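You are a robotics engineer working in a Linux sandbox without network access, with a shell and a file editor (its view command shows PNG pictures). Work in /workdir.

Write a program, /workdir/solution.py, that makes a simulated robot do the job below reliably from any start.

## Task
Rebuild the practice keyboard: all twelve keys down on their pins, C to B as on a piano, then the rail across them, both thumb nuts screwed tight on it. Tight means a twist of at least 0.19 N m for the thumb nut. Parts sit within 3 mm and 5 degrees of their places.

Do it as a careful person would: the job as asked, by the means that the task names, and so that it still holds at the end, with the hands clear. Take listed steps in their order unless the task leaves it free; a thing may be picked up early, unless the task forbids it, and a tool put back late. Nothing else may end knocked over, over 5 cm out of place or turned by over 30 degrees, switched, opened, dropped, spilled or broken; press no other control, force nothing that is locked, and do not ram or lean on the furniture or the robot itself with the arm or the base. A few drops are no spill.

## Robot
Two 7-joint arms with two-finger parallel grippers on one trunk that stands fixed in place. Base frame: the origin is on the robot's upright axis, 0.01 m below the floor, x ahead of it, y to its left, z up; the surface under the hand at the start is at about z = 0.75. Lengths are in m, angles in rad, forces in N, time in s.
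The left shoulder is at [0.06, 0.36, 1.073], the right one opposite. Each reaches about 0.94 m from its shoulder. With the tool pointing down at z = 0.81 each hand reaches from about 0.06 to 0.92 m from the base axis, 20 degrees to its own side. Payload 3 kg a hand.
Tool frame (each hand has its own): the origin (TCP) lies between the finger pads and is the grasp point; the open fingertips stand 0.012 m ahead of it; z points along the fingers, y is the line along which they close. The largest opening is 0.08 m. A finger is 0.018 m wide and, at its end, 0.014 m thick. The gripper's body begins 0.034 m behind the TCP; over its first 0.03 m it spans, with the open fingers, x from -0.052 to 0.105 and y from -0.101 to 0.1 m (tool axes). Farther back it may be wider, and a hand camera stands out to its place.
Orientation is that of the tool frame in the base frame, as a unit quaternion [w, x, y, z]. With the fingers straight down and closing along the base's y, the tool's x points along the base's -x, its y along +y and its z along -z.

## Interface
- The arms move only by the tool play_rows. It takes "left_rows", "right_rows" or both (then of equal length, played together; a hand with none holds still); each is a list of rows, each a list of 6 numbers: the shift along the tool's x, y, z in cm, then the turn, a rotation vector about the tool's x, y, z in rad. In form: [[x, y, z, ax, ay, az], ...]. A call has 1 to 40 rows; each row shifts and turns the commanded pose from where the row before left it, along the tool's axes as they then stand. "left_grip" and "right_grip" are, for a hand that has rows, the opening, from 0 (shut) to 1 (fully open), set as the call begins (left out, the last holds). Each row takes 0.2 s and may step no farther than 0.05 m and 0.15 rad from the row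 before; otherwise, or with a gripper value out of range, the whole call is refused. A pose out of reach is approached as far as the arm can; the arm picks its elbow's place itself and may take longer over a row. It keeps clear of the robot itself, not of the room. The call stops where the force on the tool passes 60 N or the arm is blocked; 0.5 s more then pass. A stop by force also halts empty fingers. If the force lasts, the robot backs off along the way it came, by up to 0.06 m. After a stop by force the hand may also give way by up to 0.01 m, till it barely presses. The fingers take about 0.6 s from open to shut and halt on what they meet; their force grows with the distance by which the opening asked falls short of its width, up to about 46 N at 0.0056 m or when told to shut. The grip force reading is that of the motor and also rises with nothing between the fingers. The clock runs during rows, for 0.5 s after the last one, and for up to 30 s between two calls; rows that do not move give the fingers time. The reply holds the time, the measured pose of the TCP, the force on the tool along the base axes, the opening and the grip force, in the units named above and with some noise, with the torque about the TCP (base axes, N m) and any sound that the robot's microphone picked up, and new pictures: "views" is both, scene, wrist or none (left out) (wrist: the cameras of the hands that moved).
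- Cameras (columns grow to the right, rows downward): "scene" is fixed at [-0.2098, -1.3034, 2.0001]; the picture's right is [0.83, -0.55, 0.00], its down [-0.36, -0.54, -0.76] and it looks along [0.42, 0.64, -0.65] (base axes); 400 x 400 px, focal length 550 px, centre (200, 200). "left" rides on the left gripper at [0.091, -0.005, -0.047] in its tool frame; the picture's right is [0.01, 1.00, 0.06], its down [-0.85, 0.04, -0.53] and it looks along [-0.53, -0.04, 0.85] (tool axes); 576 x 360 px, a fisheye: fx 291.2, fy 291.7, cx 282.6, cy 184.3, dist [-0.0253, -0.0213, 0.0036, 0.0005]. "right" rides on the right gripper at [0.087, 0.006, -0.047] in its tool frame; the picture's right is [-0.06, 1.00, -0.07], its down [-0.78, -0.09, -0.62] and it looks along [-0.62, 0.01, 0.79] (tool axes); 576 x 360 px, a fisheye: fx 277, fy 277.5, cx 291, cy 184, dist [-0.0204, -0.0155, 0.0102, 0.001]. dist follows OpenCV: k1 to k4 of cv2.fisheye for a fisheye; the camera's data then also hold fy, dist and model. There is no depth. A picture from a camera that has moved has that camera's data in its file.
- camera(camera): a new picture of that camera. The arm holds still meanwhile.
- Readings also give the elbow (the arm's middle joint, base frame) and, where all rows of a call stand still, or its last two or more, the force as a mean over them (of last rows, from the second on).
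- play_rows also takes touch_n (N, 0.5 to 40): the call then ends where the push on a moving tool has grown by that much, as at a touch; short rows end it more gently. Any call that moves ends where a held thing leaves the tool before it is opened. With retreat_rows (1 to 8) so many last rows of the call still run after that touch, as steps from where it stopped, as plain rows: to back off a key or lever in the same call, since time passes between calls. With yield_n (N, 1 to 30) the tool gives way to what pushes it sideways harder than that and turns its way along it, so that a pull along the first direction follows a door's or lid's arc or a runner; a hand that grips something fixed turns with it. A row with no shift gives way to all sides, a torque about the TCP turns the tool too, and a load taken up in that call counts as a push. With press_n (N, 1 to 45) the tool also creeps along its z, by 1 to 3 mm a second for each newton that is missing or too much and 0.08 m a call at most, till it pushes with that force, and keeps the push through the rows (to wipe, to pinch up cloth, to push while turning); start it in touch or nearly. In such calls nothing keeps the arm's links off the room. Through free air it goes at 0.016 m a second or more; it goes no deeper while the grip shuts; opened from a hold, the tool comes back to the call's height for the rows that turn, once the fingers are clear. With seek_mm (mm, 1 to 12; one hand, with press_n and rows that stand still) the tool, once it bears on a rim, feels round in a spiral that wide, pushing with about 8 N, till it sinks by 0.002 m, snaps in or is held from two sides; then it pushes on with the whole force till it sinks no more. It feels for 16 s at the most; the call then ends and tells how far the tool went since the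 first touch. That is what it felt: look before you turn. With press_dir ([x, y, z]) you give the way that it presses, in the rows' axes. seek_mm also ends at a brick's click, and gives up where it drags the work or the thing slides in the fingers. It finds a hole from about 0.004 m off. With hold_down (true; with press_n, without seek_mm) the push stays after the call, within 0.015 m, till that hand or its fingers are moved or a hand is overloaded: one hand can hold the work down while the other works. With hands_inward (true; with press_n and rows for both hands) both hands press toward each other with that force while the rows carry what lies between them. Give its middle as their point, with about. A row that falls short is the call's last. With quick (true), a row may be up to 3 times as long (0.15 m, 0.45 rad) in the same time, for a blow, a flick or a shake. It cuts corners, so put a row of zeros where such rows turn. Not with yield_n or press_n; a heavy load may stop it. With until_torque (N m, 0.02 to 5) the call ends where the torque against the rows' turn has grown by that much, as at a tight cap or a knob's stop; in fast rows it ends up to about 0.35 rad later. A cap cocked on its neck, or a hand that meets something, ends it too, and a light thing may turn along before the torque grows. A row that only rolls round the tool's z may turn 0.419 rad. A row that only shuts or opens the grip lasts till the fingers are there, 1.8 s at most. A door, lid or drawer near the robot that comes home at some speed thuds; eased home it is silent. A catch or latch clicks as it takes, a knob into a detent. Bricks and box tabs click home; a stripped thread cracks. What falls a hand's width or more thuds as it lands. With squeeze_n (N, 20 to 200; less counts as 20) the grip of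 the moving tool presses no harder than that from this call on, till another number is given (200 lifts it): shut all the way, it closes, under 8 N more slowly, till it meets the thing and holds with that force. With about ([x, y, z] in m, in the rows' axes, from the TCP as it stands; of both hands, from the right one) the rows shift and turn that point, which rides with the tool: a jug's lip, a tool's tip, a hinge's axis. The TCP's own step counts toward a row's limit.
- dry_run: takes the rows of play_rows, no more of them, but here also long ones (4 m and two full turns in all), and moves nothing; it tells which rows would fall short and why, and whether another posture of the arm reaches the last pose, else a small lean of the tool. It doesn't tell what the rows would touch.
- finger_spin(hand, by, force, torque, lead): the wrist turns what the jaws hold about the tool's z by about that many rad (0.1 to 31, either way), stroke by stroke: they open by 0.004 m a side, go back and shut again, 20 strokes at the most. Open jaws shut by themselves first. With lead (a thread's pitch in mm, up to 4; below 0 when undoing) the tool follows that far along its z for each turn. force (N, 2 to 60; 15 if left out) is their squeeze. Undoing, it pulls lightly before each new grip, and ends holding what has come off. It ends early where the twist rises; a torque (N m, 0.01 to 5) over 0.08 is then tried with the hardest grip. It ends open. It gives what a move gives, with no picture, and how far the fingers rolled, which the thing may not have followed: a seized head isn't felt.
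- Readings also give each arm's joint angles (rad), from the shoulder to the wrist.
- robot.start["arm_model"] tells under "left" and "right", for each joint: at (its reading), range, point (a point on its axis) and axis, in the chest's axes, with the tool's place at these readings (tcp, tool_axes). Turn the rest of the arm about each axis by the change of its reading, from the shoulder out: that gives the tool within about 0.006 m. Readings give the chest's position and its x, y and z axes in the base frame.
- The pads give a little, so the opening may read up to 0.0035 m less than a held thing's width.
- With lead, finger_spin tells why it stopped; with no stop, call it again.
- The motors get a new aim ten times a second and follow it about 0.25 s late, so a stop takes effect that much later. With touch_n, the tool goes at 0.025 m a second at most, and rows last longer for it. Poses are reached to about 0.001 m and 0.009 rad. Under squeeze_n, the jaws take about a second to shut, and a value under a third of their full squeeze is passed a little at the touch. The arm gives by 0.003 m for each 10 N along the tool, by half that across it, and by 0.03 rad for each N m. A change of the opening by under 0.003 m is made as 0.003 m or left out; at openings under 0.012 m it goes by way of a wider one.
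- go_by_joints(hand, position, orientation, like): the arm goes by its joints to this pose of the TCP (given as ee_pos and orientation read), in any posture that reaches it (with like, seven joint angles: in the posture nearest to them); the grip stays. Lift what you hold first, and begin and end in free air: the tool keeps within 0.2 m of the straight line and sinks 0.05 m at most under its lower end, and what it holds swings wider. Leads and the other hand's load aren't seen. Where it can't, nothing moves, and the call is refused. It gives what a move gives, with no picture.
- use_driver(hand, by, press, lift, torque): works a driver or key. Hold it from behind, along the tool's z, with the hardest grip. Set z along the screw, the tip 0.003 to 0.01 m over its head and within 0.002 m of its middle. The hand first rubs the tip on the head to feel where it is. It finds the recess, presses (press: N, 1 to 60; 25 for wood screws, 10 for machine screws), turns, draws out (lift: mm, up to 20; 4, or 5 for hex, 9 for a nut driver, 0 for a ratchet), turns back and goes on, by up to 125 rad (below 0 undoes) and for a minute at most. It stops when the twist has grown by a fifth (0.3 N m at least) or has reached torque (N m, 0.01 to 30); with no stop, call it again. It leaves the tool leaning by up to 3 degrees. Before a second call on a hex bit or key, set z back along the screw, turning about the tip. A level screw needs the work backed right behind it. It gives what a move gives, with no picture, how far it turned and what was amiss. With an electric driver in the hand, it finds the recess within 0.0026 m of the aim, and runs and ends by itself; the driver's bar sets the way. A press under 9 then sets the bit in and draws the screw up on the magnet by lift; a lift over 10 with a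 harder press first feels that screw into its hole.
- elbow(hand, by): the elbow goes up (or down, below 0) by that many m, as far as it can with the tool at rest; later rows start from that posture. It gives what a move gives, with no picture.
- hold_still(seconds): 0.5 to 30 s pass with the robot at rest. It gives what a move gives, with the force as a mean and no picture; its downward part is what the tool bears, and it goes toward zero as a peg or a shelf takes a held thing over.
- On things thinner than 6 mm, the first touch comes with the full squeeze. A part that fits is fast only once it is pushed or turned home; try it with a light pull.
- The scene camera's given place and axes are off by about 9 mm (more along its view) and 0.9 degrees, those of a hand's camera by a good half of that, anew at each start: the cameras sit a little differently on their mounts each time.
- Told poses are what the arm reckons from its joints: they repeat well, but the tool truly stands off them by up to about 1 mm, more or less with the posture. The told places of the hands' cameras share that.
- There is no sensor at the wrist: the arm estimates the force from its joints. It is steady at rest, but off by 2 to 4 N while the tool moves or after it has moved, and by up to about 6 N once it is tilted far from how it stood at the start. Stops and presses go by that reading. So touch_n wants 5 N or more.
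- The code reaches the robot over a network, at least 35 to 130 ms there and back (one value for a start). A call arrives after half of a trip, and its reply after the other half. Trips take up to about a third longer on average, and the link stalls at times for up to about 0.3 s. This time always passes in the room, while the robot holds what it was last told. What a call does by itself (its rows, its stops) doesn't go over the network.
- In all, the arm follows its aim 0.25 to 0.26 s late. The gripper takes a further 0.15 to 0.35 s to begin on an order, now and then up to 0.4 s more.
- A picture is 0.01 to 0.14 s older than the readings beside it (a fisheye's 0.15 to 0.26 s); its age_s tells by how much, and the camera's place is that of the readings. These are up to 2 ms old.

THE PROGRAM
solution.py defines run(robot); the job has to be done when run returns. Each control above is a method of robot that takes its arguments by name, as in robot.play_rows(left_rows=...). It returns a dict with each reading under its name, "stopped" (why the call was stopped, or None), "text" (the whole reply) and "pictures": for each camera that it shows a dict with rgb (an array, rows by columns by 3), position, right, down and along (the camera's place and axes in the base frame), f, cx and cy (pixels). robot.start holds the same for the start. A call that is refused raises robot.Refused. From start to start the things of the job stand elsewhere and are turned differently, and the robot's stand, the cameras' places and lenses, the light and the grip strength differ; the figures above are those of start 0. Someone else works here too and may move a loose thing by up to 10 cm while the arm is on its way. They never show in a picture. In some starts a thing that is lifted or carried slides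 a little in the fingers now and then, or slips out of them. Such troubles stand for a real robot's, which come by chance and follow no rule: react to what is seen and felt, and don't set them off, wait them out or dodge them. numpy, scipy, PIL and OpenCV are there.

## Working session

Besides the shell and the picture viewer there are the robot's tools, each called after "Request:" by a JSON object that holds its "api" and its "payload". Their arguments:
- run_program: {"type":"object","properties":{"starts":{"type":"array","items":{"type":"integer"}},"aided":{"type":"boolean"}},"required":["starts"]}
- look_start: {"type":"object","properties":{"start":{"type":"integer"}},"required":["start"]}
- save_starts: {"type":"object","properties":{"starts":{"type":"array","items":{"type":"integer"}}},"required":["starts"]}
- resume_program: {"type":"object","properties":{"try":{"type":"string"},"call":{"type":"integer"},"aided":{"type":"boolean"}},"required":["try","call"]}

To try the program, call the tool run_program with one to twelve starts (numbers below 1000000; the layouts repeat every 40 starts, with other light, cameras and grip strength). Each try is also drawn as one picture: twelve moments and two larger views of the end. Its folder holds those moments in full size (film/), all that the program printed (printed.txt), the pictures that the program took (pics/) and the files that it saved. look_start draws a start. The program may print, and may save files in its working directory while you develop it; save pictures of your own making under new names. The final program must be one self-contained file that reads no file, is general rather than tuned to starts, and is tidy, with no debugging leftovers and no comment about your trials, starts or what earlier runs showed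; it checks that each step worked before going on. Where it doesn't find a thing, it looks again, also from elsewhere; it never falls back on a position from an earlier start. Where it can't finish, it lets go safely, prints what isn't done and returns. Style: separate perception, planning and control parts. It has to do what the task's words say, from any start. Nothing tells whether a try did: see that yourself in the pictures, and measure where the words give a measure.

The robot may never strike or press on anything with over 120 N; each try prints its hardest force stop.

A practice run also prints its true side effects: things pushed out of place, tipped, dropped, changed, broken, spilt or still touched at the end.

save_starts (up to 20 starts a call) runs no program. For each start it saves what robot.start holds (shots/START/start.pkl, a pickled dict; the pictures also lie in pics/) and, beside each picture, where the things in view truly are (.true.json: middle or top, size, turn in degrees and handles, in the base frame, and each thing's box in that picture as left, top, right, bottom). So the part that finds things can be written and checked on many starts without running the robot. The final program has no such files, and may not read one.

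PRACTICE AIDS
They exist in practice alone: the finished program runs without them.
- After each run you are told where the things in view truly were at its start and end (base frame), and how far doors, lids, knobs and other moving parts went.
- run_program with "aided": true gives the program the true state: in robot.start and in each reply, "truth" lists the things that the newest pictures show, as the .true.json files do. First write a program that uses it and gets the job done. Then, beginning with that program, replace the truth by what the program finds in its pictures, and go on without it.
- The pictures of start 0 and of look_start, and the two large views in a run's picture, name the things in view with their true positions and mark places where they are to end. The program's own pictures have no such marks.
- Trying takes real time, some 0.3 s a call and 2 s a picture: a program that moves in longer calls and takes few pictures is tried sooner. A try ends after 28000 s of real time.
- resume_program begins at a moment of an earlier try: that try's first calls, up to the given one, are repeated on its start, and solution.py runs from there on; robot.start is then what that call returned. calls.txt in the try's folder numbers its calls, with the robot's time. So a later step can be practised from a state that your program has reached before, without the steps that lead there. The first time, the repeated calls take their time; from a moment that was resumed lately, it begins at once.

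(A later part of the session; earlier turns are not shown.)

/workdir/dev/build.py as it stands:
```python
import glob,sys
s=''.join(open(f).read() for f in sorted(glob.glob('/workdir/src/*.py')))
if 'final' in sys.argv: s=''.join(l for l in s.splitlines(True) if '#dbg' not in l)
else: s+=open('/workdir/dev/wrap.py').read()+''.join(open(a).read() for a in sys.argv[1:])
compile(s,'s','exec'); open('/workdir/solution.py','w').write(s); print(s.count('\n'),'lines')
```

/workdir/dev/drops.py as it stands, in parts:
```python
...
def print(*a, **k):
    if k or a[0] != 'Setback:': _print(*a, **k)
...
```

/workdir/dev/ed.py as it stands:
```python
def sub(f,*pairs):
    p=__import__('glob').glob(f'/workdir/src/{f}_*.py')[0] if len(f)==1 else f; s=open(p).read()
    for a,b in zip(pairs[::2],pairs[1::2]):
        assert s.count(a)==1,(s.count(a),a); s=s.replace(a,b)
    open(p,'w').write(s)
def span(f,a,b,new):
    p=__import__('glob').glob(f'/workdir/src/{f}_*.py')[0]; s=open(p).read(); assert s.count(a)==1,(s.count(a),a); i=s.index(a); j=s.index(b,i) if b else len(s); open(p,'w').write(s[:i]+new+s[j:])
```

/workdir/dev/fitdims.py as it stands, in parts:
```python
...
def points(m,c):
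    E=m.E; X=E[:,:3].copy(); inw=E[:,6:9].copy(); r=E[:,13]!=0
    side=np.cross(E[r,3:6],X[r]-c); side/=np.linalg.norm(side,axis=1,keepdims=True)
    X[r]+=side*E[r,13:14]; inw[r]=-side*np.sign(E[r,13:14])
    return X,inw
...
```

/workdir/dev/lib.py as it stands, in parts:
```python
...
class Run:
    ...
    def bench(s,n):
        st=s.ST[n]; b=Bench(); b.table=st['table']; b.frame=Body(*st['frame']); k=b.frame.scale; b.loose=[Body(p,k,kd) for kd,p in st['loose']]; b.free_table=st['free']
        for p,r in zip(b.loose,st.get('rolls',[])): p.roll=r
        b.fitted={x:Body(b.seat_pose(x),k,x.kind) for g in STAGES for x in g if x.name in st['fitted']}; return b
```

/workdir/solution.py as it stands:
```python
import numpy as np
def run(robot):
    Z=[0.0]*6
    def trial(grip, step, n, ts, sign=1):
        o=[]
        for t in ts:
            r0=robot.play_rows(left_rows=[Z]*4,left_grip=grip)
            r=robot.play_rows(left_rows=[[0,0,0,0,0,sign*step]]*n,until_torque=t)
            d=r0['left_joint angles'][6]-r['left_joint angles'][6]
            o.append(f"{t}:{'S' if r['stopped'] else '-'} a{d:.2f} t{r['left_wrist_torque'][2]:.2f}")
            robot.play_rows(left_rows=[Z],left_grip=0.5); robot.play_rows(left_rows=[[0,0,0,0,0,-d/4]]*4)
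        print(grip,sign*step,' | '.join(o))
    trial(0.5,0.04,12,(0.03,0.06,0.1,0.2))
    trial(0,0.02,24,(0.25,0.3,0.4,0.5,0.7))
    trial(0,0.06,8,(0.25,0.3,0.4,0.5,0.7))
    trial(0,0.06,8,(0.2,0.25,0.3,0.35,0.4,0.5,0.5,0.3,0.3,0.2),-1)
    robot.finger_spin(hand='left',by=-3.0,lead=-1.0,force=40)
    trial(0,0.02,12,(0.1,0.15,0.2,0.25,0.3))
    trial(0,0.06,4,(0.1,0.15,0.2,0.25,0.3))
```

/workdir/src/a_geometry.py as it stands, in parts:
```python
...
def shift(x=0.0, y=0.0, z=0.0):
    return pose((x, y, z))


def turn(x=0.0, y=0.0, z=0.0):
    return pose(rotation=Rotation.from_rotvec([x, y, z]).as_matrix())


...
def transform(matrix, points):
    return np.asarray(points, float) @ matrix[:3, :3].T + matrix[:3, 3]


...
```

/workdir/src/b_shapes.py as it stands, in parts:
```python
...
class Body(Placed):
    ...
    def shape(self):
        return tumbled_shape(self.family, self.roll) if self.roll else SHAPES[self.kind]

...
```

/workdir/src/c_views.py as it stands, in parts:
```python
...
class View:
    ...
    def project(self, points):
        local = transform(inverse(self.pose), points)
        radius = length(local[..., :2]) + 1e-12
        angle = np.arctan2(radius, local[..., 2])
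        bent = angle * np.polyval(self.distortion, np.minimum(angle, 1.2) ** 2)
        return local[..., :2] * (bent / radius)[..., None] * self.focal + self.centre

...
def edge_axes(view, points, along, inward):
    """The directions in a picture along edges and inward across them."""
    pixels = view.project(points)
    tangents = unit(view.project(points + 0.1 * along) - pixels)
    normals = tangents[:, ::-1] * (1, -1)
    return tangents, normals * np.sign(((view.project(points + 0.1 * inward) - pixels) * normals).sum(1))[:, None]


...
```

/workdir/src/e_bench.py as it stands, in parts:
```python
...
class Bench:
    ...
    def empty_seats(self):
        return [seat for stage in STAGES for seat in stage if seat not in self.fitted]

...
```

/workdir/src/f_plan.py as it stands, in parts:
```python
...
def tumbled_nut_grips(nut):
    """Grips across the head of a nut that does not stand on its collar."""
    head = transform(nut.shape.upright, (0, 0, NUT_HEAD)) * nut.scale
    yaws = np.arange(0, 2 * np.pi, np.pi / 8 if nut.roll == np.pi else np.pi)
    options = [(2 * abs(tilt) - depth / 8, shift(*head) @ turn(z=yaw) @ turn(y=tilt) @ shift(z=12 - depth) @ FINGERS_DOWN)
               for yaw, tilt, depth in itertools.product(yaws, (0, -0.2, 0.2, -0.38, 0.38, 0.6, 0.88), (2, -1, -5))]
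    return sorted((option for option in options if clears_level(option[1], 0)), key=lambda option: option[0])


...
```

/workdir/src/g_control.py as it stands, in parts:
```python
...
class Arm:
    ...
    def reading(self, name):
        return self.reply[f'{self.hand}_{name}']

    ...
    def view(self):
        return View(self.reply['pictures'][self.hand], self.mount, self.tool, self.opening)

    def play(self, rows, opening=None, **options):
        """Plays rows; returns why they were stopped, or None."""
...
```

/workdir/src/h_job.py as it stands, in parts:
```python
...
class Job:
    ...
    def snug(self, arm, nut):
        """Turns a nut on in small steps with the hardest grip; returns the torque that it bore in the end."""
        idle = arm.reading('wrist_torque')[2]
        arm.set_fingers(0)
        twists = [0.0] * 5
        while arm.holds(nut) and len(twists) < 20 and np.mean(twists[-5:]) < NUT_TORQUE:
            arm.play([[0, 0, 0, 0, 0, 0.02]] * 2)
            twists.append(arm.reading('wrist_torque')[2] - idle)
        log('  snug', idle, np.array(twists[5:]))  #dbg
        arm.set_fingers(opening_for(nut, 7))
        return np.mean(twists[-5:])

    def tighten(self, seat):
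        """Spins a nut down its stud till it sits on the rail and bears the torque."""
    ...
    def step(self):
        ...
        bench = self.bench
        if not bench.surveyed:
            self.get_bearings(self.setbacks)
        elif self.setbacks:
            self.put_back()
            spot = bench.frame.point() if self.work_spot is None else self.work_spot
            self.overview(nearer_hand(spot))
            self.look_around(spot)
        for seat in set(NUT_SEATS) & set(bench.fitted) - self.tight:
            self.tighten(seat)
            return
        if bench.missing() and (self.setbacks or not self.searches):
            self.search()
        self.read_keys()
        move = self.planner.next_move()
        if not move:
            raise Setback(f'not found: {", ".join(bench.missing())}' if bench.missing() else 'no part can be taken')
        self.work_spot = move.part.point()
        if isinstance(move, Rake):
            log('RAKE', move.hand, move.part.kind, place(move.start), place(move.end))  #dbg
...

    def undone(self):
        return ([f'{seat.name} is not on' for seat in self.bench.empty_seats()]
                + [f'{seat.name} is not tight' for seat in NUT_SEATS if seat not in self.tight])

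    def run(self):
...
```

```bash
cd /workdir && python - <<'EOF'
import sys; sys.path.insert(0,'dev')
from ed import *
sub('h',"        idle = arm.reading('wrist_torque')[2]\n","        arm.play([STILL] * 5)\n        idle = arm.reading('wrist_torque')[2]\n")
EOF
python dev/build.py final && awk 'length>120{print FILENAME": "FNR": "length": "$0}' solution.py; grep -nE "\blog\(|merit =|dbg|truth|open\(|pickle" solution.py | grep -v np.log; python -m pyflakes solution.py 2>&1 | head; python - <<'EOF'
import ast,re
s=open('/workdir/solution.py').read(); t=ast.parse(s)
names=[n.name for n in ast.walk(t) if isinstance(n,(ast.FunctionDef,ast.ClassDef))]+[x.id for n in t.body if isinstance(n,ast.Assign) for x in ast.walk(n.targets[0]) if isinstance(x,ast.Name)]
print('unused',[n for n in names if len(re.findall(r'\b'+n+r'\b',s))<2])
EOF
```

```text
2126 lines
solution.py: 517: 121:             pixels, normals = view.project(points[:, None] + offsets), edge_axes(view, points, along, inward)[1][:, None]
solution.py: 1260: 122:     options = [(2 * abs(tilt) - depth / 8, shift(*head) @ turn(z=yaw) @ turn(y=tilt) @ shift(z=12 - depth) @ FINGERS_DOWN)
539:    merit = ((here >= before) & (here > after) & (distance <= 1)) * here * np.exp(-distance ** 2)
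python3.13: No module named pyflakes
unused []
```

```bash
cd /workdir && python - <<'EOF'
import sys; sys.path.insert(0,'dev')
from ed import *
sub('c','''            pixels, normals = view.project(points[:, None] + offsets), edge_axes(view, points, along, inward)[1][:, None]
''','''            pixels = view.project(points[:, None] + offsets)
            normals = edge_axes(view, points, along, inward)[1][:, None]
''')
sub('f','''    head = transform(nut.shape.upright, (0, 0, NUT_HEAD)) * nut.scale
''','''    head = shift(*transform(nut.shape.upright, (0, 0, NUT_HEAD)) * nut.scale)
''',"depth / 8, shift(*head) @ turn(z=yaw)","depth / 8, head @ turn(z=yaw)")
sub('h','''        return ([f'{seat.name} is not on' for seat in self.bench.empty_seats()]
                + [f'{seat.name} is not tight' for seat in NUT_SEATS if seat not in self.tight])
''','''        return ([f'{seat.name} is not on' for seat in self.bench.empty_seats()]
                + [f'{seat.name} is not tight' for seat in self.slack_nuts()])
''','''        for seat in set(NUT_SEATS) & set(bench.fitted) - self.tight:
            self.tighten(seat)
            return
''','''        if self.slack_nuts():
            self.tighten(self.slack_nuts()[0])
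            return
''','''    def undone(self):
''','''    def slack_nuts(self):
        return [seat for seat in NUT_SEATS if seat in self.bench.fitted and seat not in self.tight]

    def undone(self):
''')
EOF
python dev/build.py final && cp solution.py /tmp/final_a.py
```

```text
2130 lines
```

Request:
{"api": "run_program", "payload": {"starts": [307,315,318,280,281,282,289,293,294,299,301,313]}}

```text
start 307: the program ran to its end; ended at 1201 s after 529 calls; force stops 0; side effects: none; picture: runs/030_start307/film.png
truly, at the start (base frame, m): practice keyboard frame middle [0.598, -0.063, 0.767], turned -99.0 degrees; white c key middle [0.499, 0.091, 0.738], turned -80.0 degrees; black key middle [0.559, -0.224, 0.743], turned -89.0 degrees; white d key middle [0.51, 0.199, 0.738], turned -91.0 degrees; black key middle [0.476, 0.162, 0.743], turned -90.0 degrees; white e key middle [0.528, -0.272, 0.738], turned -79.0 degrees; white f key middle [0.574, -0.325, 0.738], turned 88.0 degrees; black key middle [0.525, 0.32, 0.743], turned -108.0 degrees; white g key middle [0.604, -0.519, 0.738], turned 75.0 degrees; black key middle [0.635, -0.39, 0.743], turned -77.0 degrees; white a key middle [0.541, 0.276, 0.738], turned 76.0 degrees; black key middle [0.497, -0.452, 0.743], turned -98.0 degrees; white b key middle [0.694, 0.267, 0.738], turned 173.0 degrees; key rail middle [0.46, 0.426, 0.737], turned -33.0 degrees; thumb nut middle [0.773, -0.203, 0.738], turned -141.0 degrees; thumb nut middle [0.807, -0.123, 0.738], turned 64.0 degrees
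truly, at the end (base frame, m): practice keyboard frame middle [0.597, -0.064, 0.767], turned -98.0 degrees; white c key middle [0.608, 0.003, 0.767], turned -98.0 degrees; black key middle [0.616, -0.101, 0.772], turned -98.0 degrees; white d key middle [0.604, -0.019, 0.767], turned -98.0 degrees; black key middle [0.619, -0.075, 0.772], turned -98.0 degrees; white e key middle [0.601, -0.041, 0.767], turned -98.0 degrees; white f key middle [0.599, -0.064, 0.767], turned -98.0 degrees; black key middle [0.612, -0.126, 0.772], turned -98.0 degrees; white g key middle [0.595, -0.086, 0.767], turned -98.0 degrees; black key middle [0.628, -0.009, 0.772], turned -98.0 degrees; white a key middle [0.593, -0.109, 0.767], turned -98.0 degrees; black key middle [0.624, -0.036, 0.772], turned -98.0 degrees; white b key middle [0.589, -0.131, 0.767], turned -98.0 degrees; key rail middle [0.594, -0.063, 0.784], turned -98.0 degrees; thumb nut middle [0.582, -0.155, 0.798], turned -38.0 degrees; thumb nut middle [0.607, 0.028, 0.798], turned 34.0 degrees
Setback: stopped in row 5 (left hand): the held thing left the tool
Setback: stopped in row 8 (left hand): the held thing left the tool
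The keyboard is rebuilt.

start 315: the program ran to its end; ended at 640 s after 371 calls; force stops 0; side effects: none; picture: runs/030_start315/film.png
truly, at the start (base frame, m): practice keyboard frame middle [0.566, -0.052, 0.787], turned -102.0 degrees; white c key middle [0.546, 0.291, 0.755], turned -95.0 degrees; black key middle [0.488, -0.178, 0.761], turned -102.0 degrees; white d key middle [0.533, -0.234, 0.755], turned -91.0 degrees; black key middle [0.541, 0.194, 0.761], turned -93.0 degrees; white e key middle [0.583, 0.241, 0.755], turned -93.0 degrees; white f key middle [0.556, 0.405, 0.755], turned -87.0 degrees; black key middle [0.592, 0.343, 0.761], turned -93.0 degrees; white g key middle [0.482, -0.387, 0.755], turned -89.0 degrees; black key middle [0.507, -0.519, 0.761], turned 55.0 degrees; white a key middle [0.498, -0.288, 0.755], turned -91.0 degrees; black key middle [0.555, -0.338, 0.761], turned -85.0 degrees; white b key middle [0.56, 0.469, 0.755], turned 100.0 degrees; key rail middle [0.513, 0.153, 0.754], turned -8.0 degrees; thumb nut middle [0.734, -0.248, 0.755], turned -66.0 degrees; thumb nut middle [0.718, -0.328, 0.755], turned 76.0 degrees
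truly, at the end (base frame, m): practice keyboard frame middle [0.566, -0.052, 0.787], turned -102.0 degrees; white c key middle [0.583, 0.022, 0.787], turned -102.0 degrees; black key middle [0.583, -0.094, 0.793], turned -102.0 degrees; white d key middle [0.578, -0.003, 0.787], turned -102.0 degrees; black key middle [0.573, 0.073, 0.761], turned -101.0 degrees; white e key middle [0.573, -0.028, 0.787], turned -101.0 degrees; white f key middle [0.567, -0.052, 0.787], turned -101.0 degrees; black key middle [0.605, 0.007, 0.793], turned -102.0 degrees; white g key middle [0.562, -0.077, 0.787], turned -102.0 degrees; black key middle [0.599, -0.023, 0.793], turned -101.0 degrees; white a key middle [0.558, -0.102, 0.787], turned -101.0 degrees; black key middle [0.589, -0.066, 0.793], turned -101.0 degrees; white b key middle [0.552, -0.126, 0.787], turned -101.0 degrees; key rail middle [0.513, 0.153, 0.754], turned -8.0 degrees; thumb nut middle [0.734, -0.248, 0.755], turned -66.0 degrees; thumb nut middle [0.718, -0.328, 0.755], turned 76.0 degrees
Setback: stopped in row 5 (left hand): the held thing left the tool
Setback: no part can be taken
Setback: no part can be taken
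Setback: no part can be taken
Setback: no part can be taken
Setback: no part can be taken
Setback: no part can be taken
Setback: no part can be taken
Not done: key 11 (black) is not on; the rail is not on; the left thumb nut is not on; the right thumb nut is not on

start 318: the program ran to its end; ended at 1027 s after 446 calls; force stops 0; side effects: none; picture: runs/030_start318/film.png
truly, at the start (base frame, m): practice keyboard frame middle [0.427, -0.049, 0.774], turned -88.0 degrees; white c key middle [0.418, 0.207, 0.742], turned 93.0 degrees; black key middle [0.42, -0.224, 0.748], turned -93.0 degrees; white d key middle [0.686, 0.085, 0.742], turned -177.0 degrees; black key middle [0.475, 0.146, 0.748], turned -88.0 degrees; white e key middle [0.407, -0.26, 0.742], turned -91.0 degrees; white f key middle [0.462, -0.313, 0.742], turned -90.0 degrees; black key middle [0.395, 0.29, 0.748], turned 79.0 degrees; white g key middle [0.407, 0.107, 0.742], turned -90.0 degrees; black key middle [0.452, -0.38, 0.748], turned -70.0 degrees; white a key middle [0.449, 0.446, 0.742], turned -70.0 degrees; black key middle [0.461, -0.532, 0.748], turned -86.0 degrees; white b key middle [0.392, 0.358, 0.742], turned -86.0 degrees; key rail middle [0.42, -0.475, 0.741], turned 16.0 degrees; thumb nut middle [0.737, -0.276, 0.742], turned -38.0 degrees; thumb nut middle [0.612, -0.451, 0.742], turned 147.0 degrees
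truly, at the end (base frame, m): practice keyboard frame middle [0.424, -0.049, 0.774], turned -88.0 degrees; white c key middle [0.423, 0.028, 0.774], turned -89.0 degrees; black key middle [0.451, -0.086, 0.78], turned -89.0 degrees; white d key middle [0.424, 0.002, 0.774], turned -89.0 degrees; black key middle [0.452, -0.115, 0.78], turned -89.0 degrees; white e key middle [0.425, -0.023, 0.774], turned -89.0 degrees; white f key middle [0.426, -0.049, 0.774], turned -89.0 degrees; black key middle [0.448, 0.018, 0.78], turned -88.0 degrees; white g key middle [0.427, -0.074, 0.774], turned -88.0 degrees; black key middle [0.45, -0.057, 0.78], turned -88.0 degrees; white a key middle [0.427, -0.1, 0.774], turned -88.0 degrees; black key middle [0.448, -0.012, 0.78], turned -89.0 degrees; white b key middle [0.426, -0.125, 0.774], turned -88.0 degrees; key rail middle [0.421, -0.049, 0.794], turned 92.0 degrees; thumb nut middle [0.423, -0.153, 0.81], turned 120.0 degrees; thumb nut middle [0.417, 0.055, 0.81], turned 83.0 degrees
The keyboard is rebuilt.

start 280: the program ran to its end; ended at 1099 s after 452 calls; force stops 0; side effects: none; picture: runs/030_start280/film.png
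truly, at the start (base frame, m): practice keyboard frame middle [0.493, -0.098, 0.788], turned -109.0 degrees; white c key middle [0.522, -0.446, 0.758], turned 66.0 degrees; black key middle [0.496, -0.256, 0.763], turned -110.0 degrees; white d key middle [0.676, 0.318, 0.758], turned 77.0 degrees; black key middle [0.589, 0.09, 0.763], turned -97.0 degrees; white e key middle [0.536, 0.145, 0.758], turned -93.0 degrees; white f key middle [0.556, 0.031, 0.758], turned -113.0 degrees; black key middle [0.611, 0.257, 0.763], turned -96.0 degrees; white g key middle [0.545, 0.217, 0.758], turned 85.0 degrees; black key middle [0.678, -0.204, 0.763], turned -29.0 degrees; white a key middle [0.493, -0.382, 0.758], turned -111.0 degrees; black key middle [0.377, -0.541, 0.763], turned -123.0 degrees; white b key middle [0.469, -0.313, 0.758], turned 79.0 degrees; key rail middle [0.77, 0.138, 0.757], turned -89.0 degrees; thumb nut middle [0.746, -0.024, 0.758], turned 19.0 degrees; thumb nut middle [0.585, -0.61, 0.758], turned -136.0 degrees
truly, at the end (base frame, m): practice keyboard frame middle [0.489, -0.099, 0.788], turned -109.0 degrees; white c key middle [0.514, -0.032, 0.788], turned -109.0 degrees; black key middle [0.532, -0.049, 0.794], turned -108.0 degrees; white d key middle [0.506, -0.055, 0.788], turned -109.0 degrees; black key middle [0.523, -0.076, 0.794], turned -108.0 degrees; white e key middle [0.498, -0.077, 0.788], turned -109.0 degrees; white f key middle [0.491, -0.1, 0.788], turned -109.0 degrees; black key middle [0.492, -0.166, 0.794], turned -109.0 degrees; white g key middle [0.483, -0.122, 0.788], turned -109.0 degrees; black key middle [0.502, -0.141, 0.794], turned -109.0 degrees; white a key middle [0.476, -0.145, 0.788],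 turned -109.0 degrees; black key middle [0.51, -0.115, 0.794], turned -108.0 degrees; white b key middle [0.468, -0.167, 0.788], turned -109.0 degrees; key rail middle [0.487, -0.098, 0.806], turned -108.0 degrees; thumb nut middle [0.517, -0.007, 0.821], turned -61.0 degrees; thumb nut middle [0.456, -0.19, 0.821], turned 148.0 degrees
The keyboard is rebuilt.

start 281: the program ran to its end; ended at 1202 s after 496 calls; force stops 0; side effects: none; picture: runs/030_start281/film.png
truly, at the start (base frame, m): practice keyboard frame middle [0.597, 0.022, 0.774], turned -73.0 degrees; white c key middle [0.434, 0.526, 0.744], turned 88.0 degrees; black key middle [0.59, -0.131, 0.75], turned -69.0 degrees; white d key middle [0.54, -0.191, 0.744], turned 102.0 degrees; black key middle [0.483, 0.219, 0.75], turned -67.0 degrees; white e key middle [0.719, -0.421, 0.744], turned 114.0 degrees; white f key middle [0.443, 0.253, 0.744], turned -76.0 degrees; black key middle [0.406, 0.383, 0.75], turned -80.0 degrees; white g key middle [0.442, 0.33, 0.744], turned 96.0 degrees; black key middle [0.649, -0.264, 0.75], turned -77.0 degrees; white a key middle [0.455, 0.168, 0.744], turned -64.0 degrees; black key middle [0.698, -0.296, 0.75], turned -82.0 degrees; white b key middle [0.62, -0.22, 0.744], turned -77.0 degrees; key rail middle [0.649, 0.339, 0.743], turned -68.0 degrees; thumb nut middle [0.801, 0.003, 0.744], turned -90.0 degrees; thumb nut middle [0.778, -0.117, 0.744], turned 10.0 degrees
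truly, at the end (base frame, m): practice keyboard frame middle [0.595, 0.021, 0.774], turned -73.0 degrees; white c key middle [0.574, 0.088, 0.774], turned -73.0 degrees; black key middle [0.621, 0.02, 0.78], turned -73.0 degrees; white d key middle [0.582, 0.066, 0.774], turned -73.0 degrees; black key middle [0.608, 0.059, 0.78], turned -73.0 degrees; white e key middle [0.589, 0.043, 0.774], turned -73.0 degrees; white f key middle [0.596, 0.021, 0.774], turned -73.0 degrees; black key middle [0.6, 0.087, 0.78], turned -73.0 degrees; white g key middle [0.602, -0.001, 0.774], turned -73.0 degrees; black key middle [0.628, -0.006, 0.78], turned -73.0 degrees; white a key middle [0.611, -0.023, 0.774], turned -73.0 degrees; black key middle [0.636, -0.032, 0.78], turned -73.0 degrees; white b key middle [0.617, -0.046, 0.774], turned -73.0 degrees; key rail middle [0.592, 0.02, 0.792], turned -73.0 degrees; thumb nut middle [0.563, 0.112, 0.807], turned 157.0 degrees; thumb nut middle [0.621, -0.072, 0.807], turned -158.0 degrees
Setback: stopped in row 7 (left hand): the held thing left the tool
The keyboard is rebuilt.

start 282: the program ran to its end; ended at 1032 s after 447 calls; force stops 0; side effects: none; picture: runs/030_start282/film.png
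truly, at the start (base frame, m): practice keyboard frame middle [0.579, 0.008, 0.782], turned -89.0 degrees; white c key middle [0.609, 0.16, 0.751], turned -99.0 degrees; black key middle [0.523, -0.159, 0.757], turned -106.0 degrees; white d key middle [0.599, 0.271, 0.751], turned 85.0 degrees; black key middle [0.592, 0.214, 0.757], turned -91.0 degrees; white e key middle [0.623, 0.412, 0.751], turned -95.0 degrees; white f key middle [0.657, 0.338, 0.751], turned -80.0 degrees; black key middle [0.68, 0.497, 0.757], turned 77.0 degrees; white g key middle [0.521, -0.197, 0.751], turned -106.0 degrees; black key middle [0.728, -0.394, 0.757], turned 179.0 degrees; white a key middle [0.508, -0.333, 0.751], turned -108.0 degrees; black key middle [0.46, -0.527, 0.757], turned -35.0 degrees; white b key middle [0.508, -0.286, 0.751], turned 79.0 degrees; key rail middle [0.84, 0.244, 0.75], turned -102.0 degrees; thumb nut middle [0.774, -0.096, 0.751], turned 105.0 degrees; thumb nut middle [0.599, -0.477, 0.751], turned -154.0 degrees
truly, at the end (base frame, m): practice keyboard frame middle [0.574, 0.009, 0.782], turned -89.0 degrees; white c key middle [0.573, 0.081, 0.782], turned -88.0 degrees; black key middle [0.602, -0.054, 0.788], turned -89.0 degrees; white d key middle [0.574, 0.057, 0.782], turned -88.0 degrees; black key middle [0.598, 0.043, 0.788], turned -88.0 degrees; white e key middle [0.575, 0.033, 0.782], turned -88.0 degrees; white f key middle [0.575, 0.009, 0.782], turned -88.0 degrees; black key middle [0.597, 0.072, 0.788], turned -88.0 degrees; white g key middle [0.576, -0.015, 0.782], turned -88.0 degrees; black key middle [0.599, 0.001, 0.788], turned -88.0 degrees; white a key middle [0.577, -0.039, 0.782], turned -88.0 degrees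; black key middle [0.599, -0.027, 0.788], turned -88.0 degrees; white b key middle [0.578, -0.063, 0.782], turned -88.0 degrees; key rail middle [0.571, 0.01, 0.8], turned -89.0 degrees; thumb nut middle [0.569, 0.107, 0.816], turned 68.0 degrees; thumb nut middle [0.574, -0.089, 0.816], turned 37.0 degrees
Setback: the part is not under the hand
The keyboard is rebuilt.

start 289: the program ran to its end; ended at 1765 s after 694 calls; force stops 0; side effects: none; picture: runs/030_start289/film.png
truly, at the start (base frame, m): practice keyboard frame middle [0.633, 0.092, 0.778], turned -81.0 degrees; white c key middle [0.484, 0.581, 0.749], turned 135.0 degrees; black key middle [0.711, -0.041, 0.754], turned -79.0 degrees; white d key middle [0.533, 0.231, 0.749], turned 98.0 degrees; black key middle [0.523, 0.297, 0.754], turned -78.0 degrees; white e key middle [0.558, 0.398, 0.749], turned 105.0 degrees; white f key middle [0.546, 0.341, 0.749], turned 98.0 degrees; black key middle [0.547, 0.468, 0.754], turned -69.0 degrees; white g key middle [0.654, -0.091, 0.749], turned -76.0 degrees; black key middle [0.643, -0.234, 0.754], turned -61.0 degrees; white a key middle [0.72, -0.259, 0.749], turned 125.0 degrees; black key middle [0.826, -0.364, 0.754], turned 9.0 degrees; white b key middle [0.646, -0.148, 0.749], turned -85.0 degrees; key rail middle [0.757, 0.395, 0.748], turned -83.0 degrees; thumb nut middle [0.871, 0.14, 0.749], turned 36.0 degrees; thumb nut middle [0.822, 0.039, 0.749], turned -176.0 degrees
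truly, at the end (base frame, m): practice keyboard frame middle [0.626, 0.095, 0.778], turned -80.0 degrees; white c key middle [0.616, 0.163, 0.778], turned -80.0 degrees; black key middle [0.65, 0.091, 0.784], turned -80.0 degrees; white d key middle [0.62, 0.14, 0.778], turned -80.0 degrees; black key middle [0.643, 0.131, 0.784], turned -80.0 degrees; white e key middle [0.624, 0.118, 0.778], turned -80.0 degrees; white f key middle [0.628, 0.095, 0.778], turned -80.0 degrees; black key middle [0.638, 0.157, 0.784], turned -80.0 degrees; white g key middle [0.631, 0.073, 0.778], turned -80.0 degrees; black key middle [0.659, 0.04, 0.784], turned -80.0 degrees; white a key middle [0.636, 0.05, 0.778], turned -80.0 degrees; black key middle [0.655, 0.065, 0.784], turned -80.0 degrees; white b key middle [0.64, 0.028, 0.778], turned -80.0 degrees; key rail middle [0.623, 0.094, 0.796], turned -80.0 degrees; thumb nut middle [0.639, 0.003, 0.81], turned 173.0 degrees; thumb nut middle [0.607, 0.186, 0.81], turned -141.0 degrees
Setback: the left thumb nut did not get tight
The keyboard is rebuilt.

start 293: the program ran to its end; ended at 1052 s after 493 calls; force stops 0; side effects: none; picture: runs/030_start293/film.png
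truly, at the start (base frame, m): practice keyboard frame middle [0.62, 0.089, 0.773], turned -90.0 degrees; white c key middle [0.531, 0.582, 0.743], turned -77.0 degrees; black key middle [0.857, 0.14, 0.749], turned -22.0 degrees; white d key middle [0.571, -0.188, 0.743], turned 94.0 degrees; black key middle [0.558, 0.315, 0.749], turned -72.0 degrees; white e key middle [0.596, -0.142, 0.743], turned -91.0 degrees; white f key middle [0.58, 0.494, 0.743], turned 106.0 degrees; black key middle [0.587, 0.438, 0.749], turned -83.0 degrees; white g key middle [0.742, 0.339, 0.743], turned 2.0 degrees; black key middle [0.614, -0.242, 0.749], turned -92.0 degrees; white a key middle [0.547, 0.23, 0.743], turned 95.0 degrees; black key middle [0.713, -0.378, 0.749], turned -76.0 degrees; white b key middle [0.564, -0.317, 0.743], turned 88.0 degrees; key rail middle [0.549, 0.366, 0.742], turned -162.0 degrees; thumb nut middle [0.769, -0.122, 0.743], turned 106.0 degrees; thumb nut middle [0.697, -0.064, 0.743], turned 141.0 degrees
truly, at the end (base frame, m): practice keyboard frame middle [0.619, 0.089, 0.773], turned -90.0 degrees; white c key middle [0.62, 0.158, 0.773], turned -90.0 degrees; black key middle [0.643, 0.081, 0.778], turned -90.0 degrees; white d key middle [0.621, 0.135, 0.773], turned -90.0 degrees; black key middle [0.643, 0.149, 0.778], turned -90.0 degrees; white e key middle [0.621, 0.112, 0.773], turned -90.0 degrees; white f key middle [0.62, 0.089, 0.773], turned -90.0 degrees; black key middle [0.642, 0.121, 0.778], turned -90.0 degrees; white g key middle [0.62, 0.066, 0.773], turned -90.0 degrees; black key middle [0.642, 0.028, 0.778], turned -90.0 degrees; white a key middle [0.62, 0.043, 0.773], turned -90.0 degrees; black key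 middle [0.641, 0.055, 0.778], turned -90.0 degrees; white b key middle [0.62, 0.02, 0.773], turned -90.0 degrees; key rail middle [0.616, 0.089, 0.79], turned 90.0 degrees; thumb nut middle [0.615, -0.005, 0.805], turned 108.0 degrees; thumb nut middle [0.616, 0.183, 0.805], turned 101.0 degrees
The keyboard is rebuilt.

start 294: the program ran to its end; ended at 1258 s after 518 calls; force stops 0; side effects: none; picture: runs/030_start294/film.png
truly, at the start (base frame, m): practice keyboard frame middle [0.586, -0.134, 0.79], turned -100.0 degrees; white c key middle [0.642, 0.162, 0.758], turned 72.0 degrees; black key middle [0.625, -0.306, 0.764], turned -110.0 degrees; white d key middle [0.494, -0.317, 0.758], turned 79.0 degrees; black key middle [0.646, 0.107, 0.764], turned -103.0 degrees; white e key middle [0.535, -0.475, 0.758], turned 76.0 degrees; white f key middle [0.703, 0.002, 0.758], turned -116.0 degrees; black key middle [0.825, 0.239, 0.764], turned 174.0 degrees; white g key middle [0.507, -0.368, 0.758], turned -101.0 degrees; black key middle [0.611, -0.448, 0.764], turned -101.0 degrees; white a key middle [0.645, 0.229, 0.758], turned 88.0 degrees; black key middle [0.435, -0.527, 0.764], turned -92.0 degrees; white b key middle [0.636, 0.313, 0.758], turned -74.0 degrees; key rail middle [0.862, -0.192, 0.757], turned 93.0 degrees; thumb nut middle [0.505, -0.624, 0.758], turned -17.0 degrees; thumb nut middle [0.36, -0.62, 0.758], turned 112.0 degrees
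truly, at the end (base frame, m): practice keyboard frame middle [0.585, -0.134, 0.79], turned -100.0 degrees; white c key middle [0.599, -0.061, 0.79], turned -100.0 degrees; black key middle [0.609, -0.148, 0.796], turned -100.0 degrees; white d key middle [0.595, -0.086, 0.79], turned -100.0 degrees; black key middle [0.616, -0.104, 0.796], turned -100.0 degrees; white e key middle [0.59, -0.11, 0.79], turned -100.0 degrees; white f key middle [0.587, -0.135, 0.79], turned -100.0 degrees; black key middle [0.598, -0.204, 0.796], turned -100.0 degrees; white g key middle [0.582, -0.159, 0.79], turned -100.0 degrees; black key middle [0.604, -0.176, 0.796], turned -100.0 degrees; white a key middle [0.577, -0.183, 0.79], turned -100.0 degrees; black key middle [0.621, -0.074, 0.796], turned -100.0 degrees; white b key middle [0.572, -0.209, 0.79], turned -100.0 degrees; key rail middle [0.582, -0.134, 0.809], turned 80.0 degrees; thumb nut middle [0.564, -0.234, 0.825], turned 123.0 degrees; thumb nut middle [0.599, -0.033, 0.825], turned -156.0 degrees
Setback: the part is not under the hand
The keyboard is rebuilt.

start 299: the program ran to its end; ended at 1052 s after 446 calls; force stops 0; side effects: none; picture: runs/030_start299/film.png
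truly, at the start (base frame, m): practice keyboard frame middle [0.559, 0.088, 0.782], turned -94.0 degrees; white c key middle [0.532, -0.301, 0.752], turned 88.0 degrees; black key middle [0.61, -0.068, 0.757], turned -93.0 degrees; white d key middle [0.551, 0.35, 0.752], turned 98.0 degrees; black key middle [0.589, 0.23, 0.757], turned -88.0 degrees; white e key middle [0.6, -0.105, 0.752], turned -92.0 degrees; white f key middle [0.544, 0.29, 0.752], turned -90.0 degrees; black key middle [0.53, 0.462, 0.757], turned -92.0 degrees; white g key middle [0.541, 0.388, 0.752], turned -83.0 degrees; black key middle [0.56, -0.235, 0.757], turned -95.0 degrees; white a key middle [0.515, -0.18, 0.752], turned -90.0 degrees; black key middle [0.604, -0.425, 0.757], turned 66.0 degrees; white b key middle [0.621, 0.531, 0.752], turned -77.0 degrees; key rail middle [0.845, 0.289, 0.751], turned -63.0 degrees; thumb nut middle [0.79, 0.299, 0.752], turned 44.0 degrees; thumb nut middle [0.784, -0.058, 0.752], turned 80.0 degrees
truly, at the end (base frame, m): practice keyboard frame middle [0.557, 0.087, 0.782], turned -94.0 degrees; white c key middle [0.563, 0.157, 0.782], turned -94.0 degrees; black key middle [0.58, 0.077, 0.787], turned -94.0 degrees; white d key middle [0.561, 0.133, 0.782], turned -94.0 degrees; black key middle [0.584, 0.146, 0.787], turned -94.0 degrees; white e key middle [0.559, 0.11, 0.782], turned -94.0 degrees; white f key middle [0.559, 0.087, 0.782], turned -94.0 degrees; black key middle [0.582, 0.118, 0.787], turned -94.0 degrees; white g key middle [0.556, 0.064, 0.782], turned -94.0 degrees; black key middle [0.577, 0.051, 0.787], turned -94.0 degrees; white a key middle [0.554, 0.041, 0.782], turned -94.0 degrees; black key middle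 [0.577, 0.024, 0.787], turned -94.0 degrees; white b key middle [0.553, 0.018, 0.782], turned -94.0 degrees; key rail middle [0.554, 0.087, 0.799], turned -94.0 degrees; thumb nut middle [0.56, 0.182, 0.814], turned 86.0 degrees; thumb nut middle [0.547, -0.007, 0.814], turned -62.0 degrees
The keyboard is rebuilt.

start 301: the program ran to its end; ended at 1035 s after 462 calls; force stops 0; side effects: none; picture: runs/030_start301/film.png
truly, at the start (base frame, m): practice keyboard frame middle [0.514, 0.061, 0.767], turned -101.0 degrees; white c key middle [0.646, 0.489, 0.738], turned 115.0 degrees; black key middle [0.554, -0.127, 0.743], turned -99.0 degrees; white d key middle [0.522, 0.296, 0.738], turned 92.0 degrees; black key middle [0.517, 0.247, 0.743], turned -93.0 degrees; white e key middle [0.797, 0.143, 0.738], turned 3.0 degrees; white f key middle [0.521, -0.211, 0.738], turned 84.0 degrees; black key middle [0.482, 0.381, 0.743], turned 83.0 degrees; white g key middle [0.523, -0.327, 0.738], turned 89.0 degrees; black key middle [0.487, -0.256, 0.743], turned -89.0 degrees; white a key middle [0.486, 0.215, 0.738], turned 85.0 degrees; black key middle [0.442, -0.413, 0.743], turned -90.0 degrees; white b key middle [0.51, -0.162, 0.738], turned 85.0 degrees; key rail middle [0.685, 0.268, 0.737], turned -108.0 degrees; thumb nut middle [0.676, -0.251, 0.738], turned -98.0 degrees; thumb nut middle [0.654, -0.417, 0.738], turned -132.0 degrees
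truly, at the end (base frame, m): practice keyboard frame middle [0.511, 0.063, 0.767], turned -101.0 degrees; white c key middle [0.525, 0.13, 0.767], turned -101.0 degrees; black key middle [0.532, 0.05, 0.773], turned -102.0 degrees; white d key middle [0.521, 0.107, 0.767], turned -102.0 degrees; black key middle [0.546, 0.116, 0.773], turned -101.0 degrees; white e key middle [0.517, 0.085, 0.767], turned -101.0 degrees; white f key middle [0.512, 0.062, 0.767], turned -102.0 degrees; black key middle [0.541, 0.089, 0.773], turned -101.0 degrees; white g key middle [0.508, 0.04, 0.767], turned -102.0 degrees; black key middle [0.527, 0.024, 0.773], turned -102.0 degrees; white a key middle [0.504, 0.017, 0.767], turned -102.0 degrees; black key middle [0.522, -0.002, 0.773], turned -102.0 degrees; white b key middle [0.499, -0.005, 0.767], turned -102.0 degrees; key rail middle [0.508, 0.064, 0.785], turned -102.0 degrees; thumb nut middle [0.489, -0.029, 0.799], turned -79.0 degrees; thumb nut middle [0.527, 0.155, 0.799], turned 20.0 degrees
The keyboard is rebuilt.

start 313: the program ran to its end; ended at 1157 s after 475 calls; force stops 0; side effects: none; picture: runs/030_start313/film.png
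truly, at the start (base frame, m): practice keyboard frame middle [0.67, -0.169, 0.781], turned -100.0 degrees; white c key middle [0.565, -0.399, 0.753], turned 78.0 degrees; black key middle [0.599, -0.307, 0.758], turned -104.0 degrees; white d key middle [0.652, 0.139, 0.753], turned -104.0 degrees; black key middle [0.692, 0.034, 0.758], turned -110.0 degrees; white e key middle [0.683, -0.023, 0.753], turned -108.0 degrees; white f key middle [0.55, -0.347, 0.753], turned -105.0 degrees; black key middle [0.721, 0.187, 0.758], turned -102.0 degrees; white g key middle [0.708, 0.267, 0.753], turned 57.0 degrees; black key middle [0.516, -0.46, 0.758], turned -106.0 degrees; white a key middle [0.653, 0.095, 0.753], turned 80.0 degrees; black key middle [0.516, -0.648, 0.758], turned -66.0 degrees; white b key middle [0.563, -0.554, 0.753], turned 81.0 degrees; key rail middle [0.881, 0.075, 0.752], turned -86.0 degrees; thumb nut middle [0.767, -0.464, 0.753], turned -128.0 degrees; thumb nut middle [0.82, -0.308, 0.753], turned 56.0 degrees
truly, at the end (base frame, m): practice keyboard frame middle [0.669, -0.169, 0.781], turned -99.0 degrees; white c key middle [0.681, -0.105, 0.781], turned -100.0 degrees; black key middle [0.69, -0.181, 0.786], turned -99.0 degrees; white d key middle [0.676, -0.126, 0.781], turned -99.0 degrees; black key middle [0.695, -0.143, 0.786], turned -100.0 degrees; white e key middle [0.673, -0.148, 0.781], turned -100.0 degrees; white f key middle [0.67, -0.169, 0.781], turned -100.0 degrees; black key middle [0.682, -0.23, 0.786], turned -99.0 degrees; white g key middle [0.666, -0.191, 0.781], turned -99.0 degrees; black key middle [0.701, -0.117, 0.786], turned -99.0 degrees; white a key middle [0.663, -0.212, 0.781], turned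 -100.0 degrees; black key middle [0.685, -0.205, 0.786], turned -100.0 degrees; white b key middle [0.66, -0.234, 0.781], turned -100.0 degrees; key rail middle [0.665, -0.168, 0.798], turned -100.0 degrees; thumb nut middle [0.651, -0.257, 0.812], turned -62.0 degrees; thumb nut middle [0.68, -0.081, 0.812], turned 32.0 degrees
The keyboard is rebuilt.
```

```bash
cd /workdir && cat > solution.py <<'EOF'
import numpy as np
def run(robot):
    Z=[0.0]*6
    def trial(grip, step, n, ts, sign=1):
        o=[]
        for t in ts:
            r0=robot.play_rows(left_rows=[Z]*4,left_grip=grip)
            r=robot.play_rows(left_rows=[[0,0,0,0,0,sign*step]]*n,until_torque=t)
            d=r0['left_joint angles'][6]-r['left_joint angles'][6]
            o.append(f"{t}:{'S' if r['stopped'] else '-'} a{d:.2f} t{r['left_wrist_torque'][2]:.2f}")
            robot.play_rows(left_rows=[Z],left_grip=0.5); robot.play_rows(left_rows=[[0,0,0,0,0,-d/6]]*6)
        print(grip,sign*step,' | '.join(o))
    trial(0.5,0.15,6,(0.1,0.15,0.2))
    trial(0.5,0.4,3,(0.1,0.15,0.2,0.3))
    trial(0,0.15,6,(0.3,0.4,0.5,0.6,0.8))
    trial(0,0.4,3,(0.3,0.4,0.5,0.6,0.8))
    robot.play_rows(left_rows=[Z],left_grip=0)
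    for step,n in((0.04,1),(0.12,1),(0.12,3),(0.35,1)):
        t=[robot.play_rows(left_rows=[[0,0,0,0,0,step]]*n)['left_wrist_torque'][2] for _ in range(10 if step*n<.1 else 4)]
        print(step,n,t); robot.play_rows(left_rows=[Z],left_grip=0.5); robot.play_rows(left_rows=[[0,0,0,0,0,-step*n*len(t)/8]]*8); robot.play_rows(left_rows=[Z],left_grip=0)
EOF
grep -c finger_spin runs/030_start289/calls.txt; grep finger_spin runs/030_start289/calls.txt | awk '{printf $1" "}'
```

```text
15
356 365 374 397 423 447 470 493 517 551 576 599 663 672 681 
```

Request:
{"api": "resume_program", "payload": {"try": "027_start204", "call": 590, "aided": true}}

```text
start 204: the program ran to its end; ended at 1600 s after 103 calls; force stops 0; side effects: octave nut0 is still touched; picture: runs/031_start204/film.png
truly, at the start (base frame, m): practice keyboard frame middle [0.668, 0.037, 0.784], turned -83.0 degrees; white c key middle [0.672, -0.319, 0.753], turned 93.0 degrees; black key middle [0.681, -0.106, 0.758], turned -83.0 degrees; white d key middle [0.571, 0.393, 0.753], turned 81.0 degrees; black key middle [0.628, 0.227, 0.758], turned -93.0 degrees; white e key middle [0.654, -0.173, 0.753], turned -78.0 degrees; white f key middle [0.644, 0.184, 0.753], turned -91.0 degrees; black key middle [0.632, 0.5, 0.758], turned 92.0 degrees; white g key middle [0.572, 0.435, 0.753], turned -99.0 degrees; black key middle [0.691, -0.272, 0.758], turned -88.0 degrees; white a key middle [0.702, -0.212, 0.753], turned -79.0 degrees; black key middle [0.652, -0.427, 0.758], turned -106.0 degrees; white b key middle [0.584, 0.284, 0.753], turned -78.0 degrees; key rail middle [0.771, 0.366, 0.752], turned -82.0 degrees; thumb nut middle [0.869, -0.169, 0.753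], turned 75.0 degrees; thumb nut middle [0.889, -0.047, 0.753], turned -33.0 degrees
truly, at the end (base frame, m): practice keyboard frame middle [0.662, 0.038, 0.784], turned -82.0 degrees; white c key middle [0.653, 0.111, 0.784], turned -82.0 degrees; black key middle [0.688, 0.033, 0.79], turned -82.0 degrees; white d key middle [0.656, 0.087, 0.784], turned -83.0 degrees; black key middle [0.682, 0.075, 0.79], turned -82.0 degrees; white e key middle [0.661, 0.062, 0.784], turned -82.0 degrees; white f key middle [0.663, 0.038, 0.784], turned -82.0 degrees; black key middle [0.678, 0.104, 0.79], turned -82.0 degrees; white g key middle [0.667, 0.014, 0.784], turned -82.0 degrees; black key middle [0.692, 0.005, 0.79], turned -83.0 degrees; white a key middle [0.669, -0.01, 0.784], turned -82.0 degrees; black key middle [0.695, -0.023, 0.79], turned -82.0 degrees; white b key middle [0.673, -0.034, 0.784], turned -82.0 degrees; key rail middle [0.659, 0.038, 0.803], turned -82.0 degrees; thumb nut middle [0.646, 0.137, 0.818], turned -67.0 degrees; thumb nut middle [0.672, -0.062, 0.818], turned -82.0 degrees
0.5 0.15 0.1:- a0.80 t-0.01 | 0.15:- a0.80 t-0.12 | 0.2:- a0.80 t-0.19
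0.5 0.4 0.1:- a1.07 t0.00 | 0.15:- a1.07 t-0.11 | 0.2:- a1.08 t-0.09 | 0.3:- a1.08 t0.03
0 0.15 0.3:- a0.80 t0.11 | 0.4:- a0.80 t0.21 | 0.5:- a0.80 t0.12 | 0.6:- a0.80 t0.05 | 0.8:- a0.81 t0.20
0 0.4 0.3:S a0.88 t0.09 | 0.4:- a1.08 t0.08 | 0.5:- a1.08 t0.31 | 0.6:- a1.09 t0.23 | 0.8:- a1.09 t0.00
0.04 1 [0.11, 0.08, -0.09, -0.01, -0.06, 0.14, 0.21, 0.34, 0.3, 0.32]
0.12 1 [0.07, 0.06, 0.37, 0.08]
0.12 3 [0.32, -0.02, 0.09, 0.1]
0.35 1 [0.33, 0.09, 0.08, 0.34]
```

```bash
cd /workdir && sed -n '598,625p' runs/030_start289/calls.txt | awk '{printf $1":"$2" "}'; ls runs/030_start289/pics | tail -22 | tr '\n' ' '; cat > solution.py <<'EOF'
import numpy as np
def run(robot):
    Z=[0.0]*6; np.set_printoptions(suppress=True, precision=2, linewidth=200)
    h=min(('left','right'),key=lambda h:robot.start[h+'_ee_pos'][2]); print(h,robot.start[h+'_ee_pos'],robot.start[h+'_opening'])
    P=lambda rows,**k: robot.play_rows(**{h+'_rows':rows},**{h+'_grip':v for v in k.values()}); T=lambda r:r[h+'_wrist_torque'][2]
    for g in (0.52,0,0,0):
        idle=T(P([Z]*5,g=0.52)); r=P([Z],g=g)
        t=np.array([T(P([[0,0,0,0,0,0.015]]*2)) for _ in range(16)]); print(idle,r[h+'_gripper_force'],t-idle,T(P([Z]*8,g=0.52))); P([[0,0,0,0,0,-0.08]]*6)
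EOF
```

```text
598:1373.4 599:1428.3 600:1431.2 601:1432.2 602:1432.9 603:1434.2 604:1435.0 605:1435.8 606:1436.5 607:1438.1 608:1439.3 609:1440.2 610:1441.2 611:1442.1 612:1443.1 613:1444.1 614:1445.0 615:1446.0 616:1446.9 617:1447.9 618:1448.8 619:1450.0 620:1452.9 621:1456.5 622:1457.8 623:1458.5 624:1459.8 625:1460.6 680_left.json 680_left.png 684_left.json 684_left.png 696_left.json 696_left.png 699_left.json 699_left.png 708_left.json 708_left.png 713_left.json 713_left.png 715_left.json 715_left.png 719_right.json 719_right.png 725_right.json 725_right.png 734_right.json 734_right.png 744_right.json 744_right.png 
```

Request:
{"api": "resume_program", "payload": {"try": "030_start289", "call": 598, "aided": true}}

```text
start 289: the program ran to its end; ended at 1462 s after 80 calls; force stops 0; side effects: the hand isn't clear of octave frame; picture: runs/032_start289/film.png
truly, at the start (base frame, m): practice keyboard frame middle [0.633, 0.092, 0.778], turned -81.0 degrees; white c key middle [0.484, 0.581, 0.749], turned 135.0 degrees; black key middle [0.711, -0.041, 0.754], turned -79.0 degrees; white d key middle [0.533, 0.231, 0.749], turned 98.0 degrees; black key middle [0.523, 0.297, 0.754], turned -78.0 degrees; white e key middle [0.558, 0.398, 0.749], turned 105.0 degrees; white f key middle [0.546, 0.341, 0.749], turned 98.0 degrees; black key middle [0.547, 0.468, 0.754], turned -69.0 degrees; white g key middle [0.654, -0.091, 0.749], turned -76.0 degrees; black key middle [0.643, -0.234, 0.754], turned -61.0 degrees; white a key middle [0.72, -0.259, 0.749], turned 125.0 degrees; black key middle [0.826, -0.364, 0.754], turned 9.0 degrees; white b key middle [0.646, -0.148, 0.749], turned -85.0 degrees; key rail middle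 [0.757, 0.395, 0.748], turned -83.0 degrees; thumb nut middle [0.871, 0.14, 0.749], turned 36.0 degrees; thumb nut middle [0.822, 0.039, 0.749], turned -176.0 degrees
truly, at the end (base frame, m): practice keyboard frame middle [0.627, 0.096, 0.778], turned -80.0 degrees; white c key middle [0.617, 0.163, 0.778], turned -80.0 degrees; black key middle [0.651, 0.091, 0.784], turned -80.0 degrees; white d key middle [0.621, 0.14, 0.778], turned -79.0 degrees; black key middle [0.644, 0.131, 0.784], turned -80.0 degrees; white e key middle [0.625, 0.118, 0.778], turned -79.0 degrees; white f key middle [0.629, 0.096, 0.778], turned -79.0 degrees; black key middle [0.639, 0.158, 0.784], turned -79.0 degrees; white g key middle [0.632, 0.073, 0.778], turned -79.0 degrees; black key middle [0.661, 0.04, 0.784], turned -79.0 degrees; white a key middle [0.637, 0.051, 0.778], turned -79.0 degrees; black key middle [0.656, 0.066, 0.784], turned -79.0 degrees; white b key middle [0.641, 0.028, 0.778], turned -79.0 degrees; key rail middle [0.624, 0.095, 0.796], turned -79.0 degrees; thumb nut middle [0.871, 0.14, 0.749], turned 36.0 degrees; thumb nut middle [0.608, 0.186, 0.81], turned -143.0 degrees
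left [0.6081, 0.1865, 0.8207] 0.0384
-0.03 0.0 [ 0.04  0.04  0.07  0.09  0.03  0.05  0.07  0.18  0.02 -0.01  0.09  0.03  0.12 -0.11  0.05 -0.05] -0.09
-0.03 31.1 [ 0.07 -0.06  0.03  0.06  0.06  0.2   0.25  0.32  0.38  0.41  0.33  0.31  0.22  0.31  0.25  0.26] 0.06
-0.07 30.7 [0.12 0.16 0.09 0.15 0.2  0.16 0.32 0.39 0.49 0.52 0.19 0.28 0.29 0.25 0.24 0.18] -0.08
0.08 30.9 [-0.09  0.11 -0.09  0.09 -0.21 -0.25 -0.06  0.05  0.21  0.26  0.22  0.18  0.19  0.13  0.14  0.08] 0.0
```

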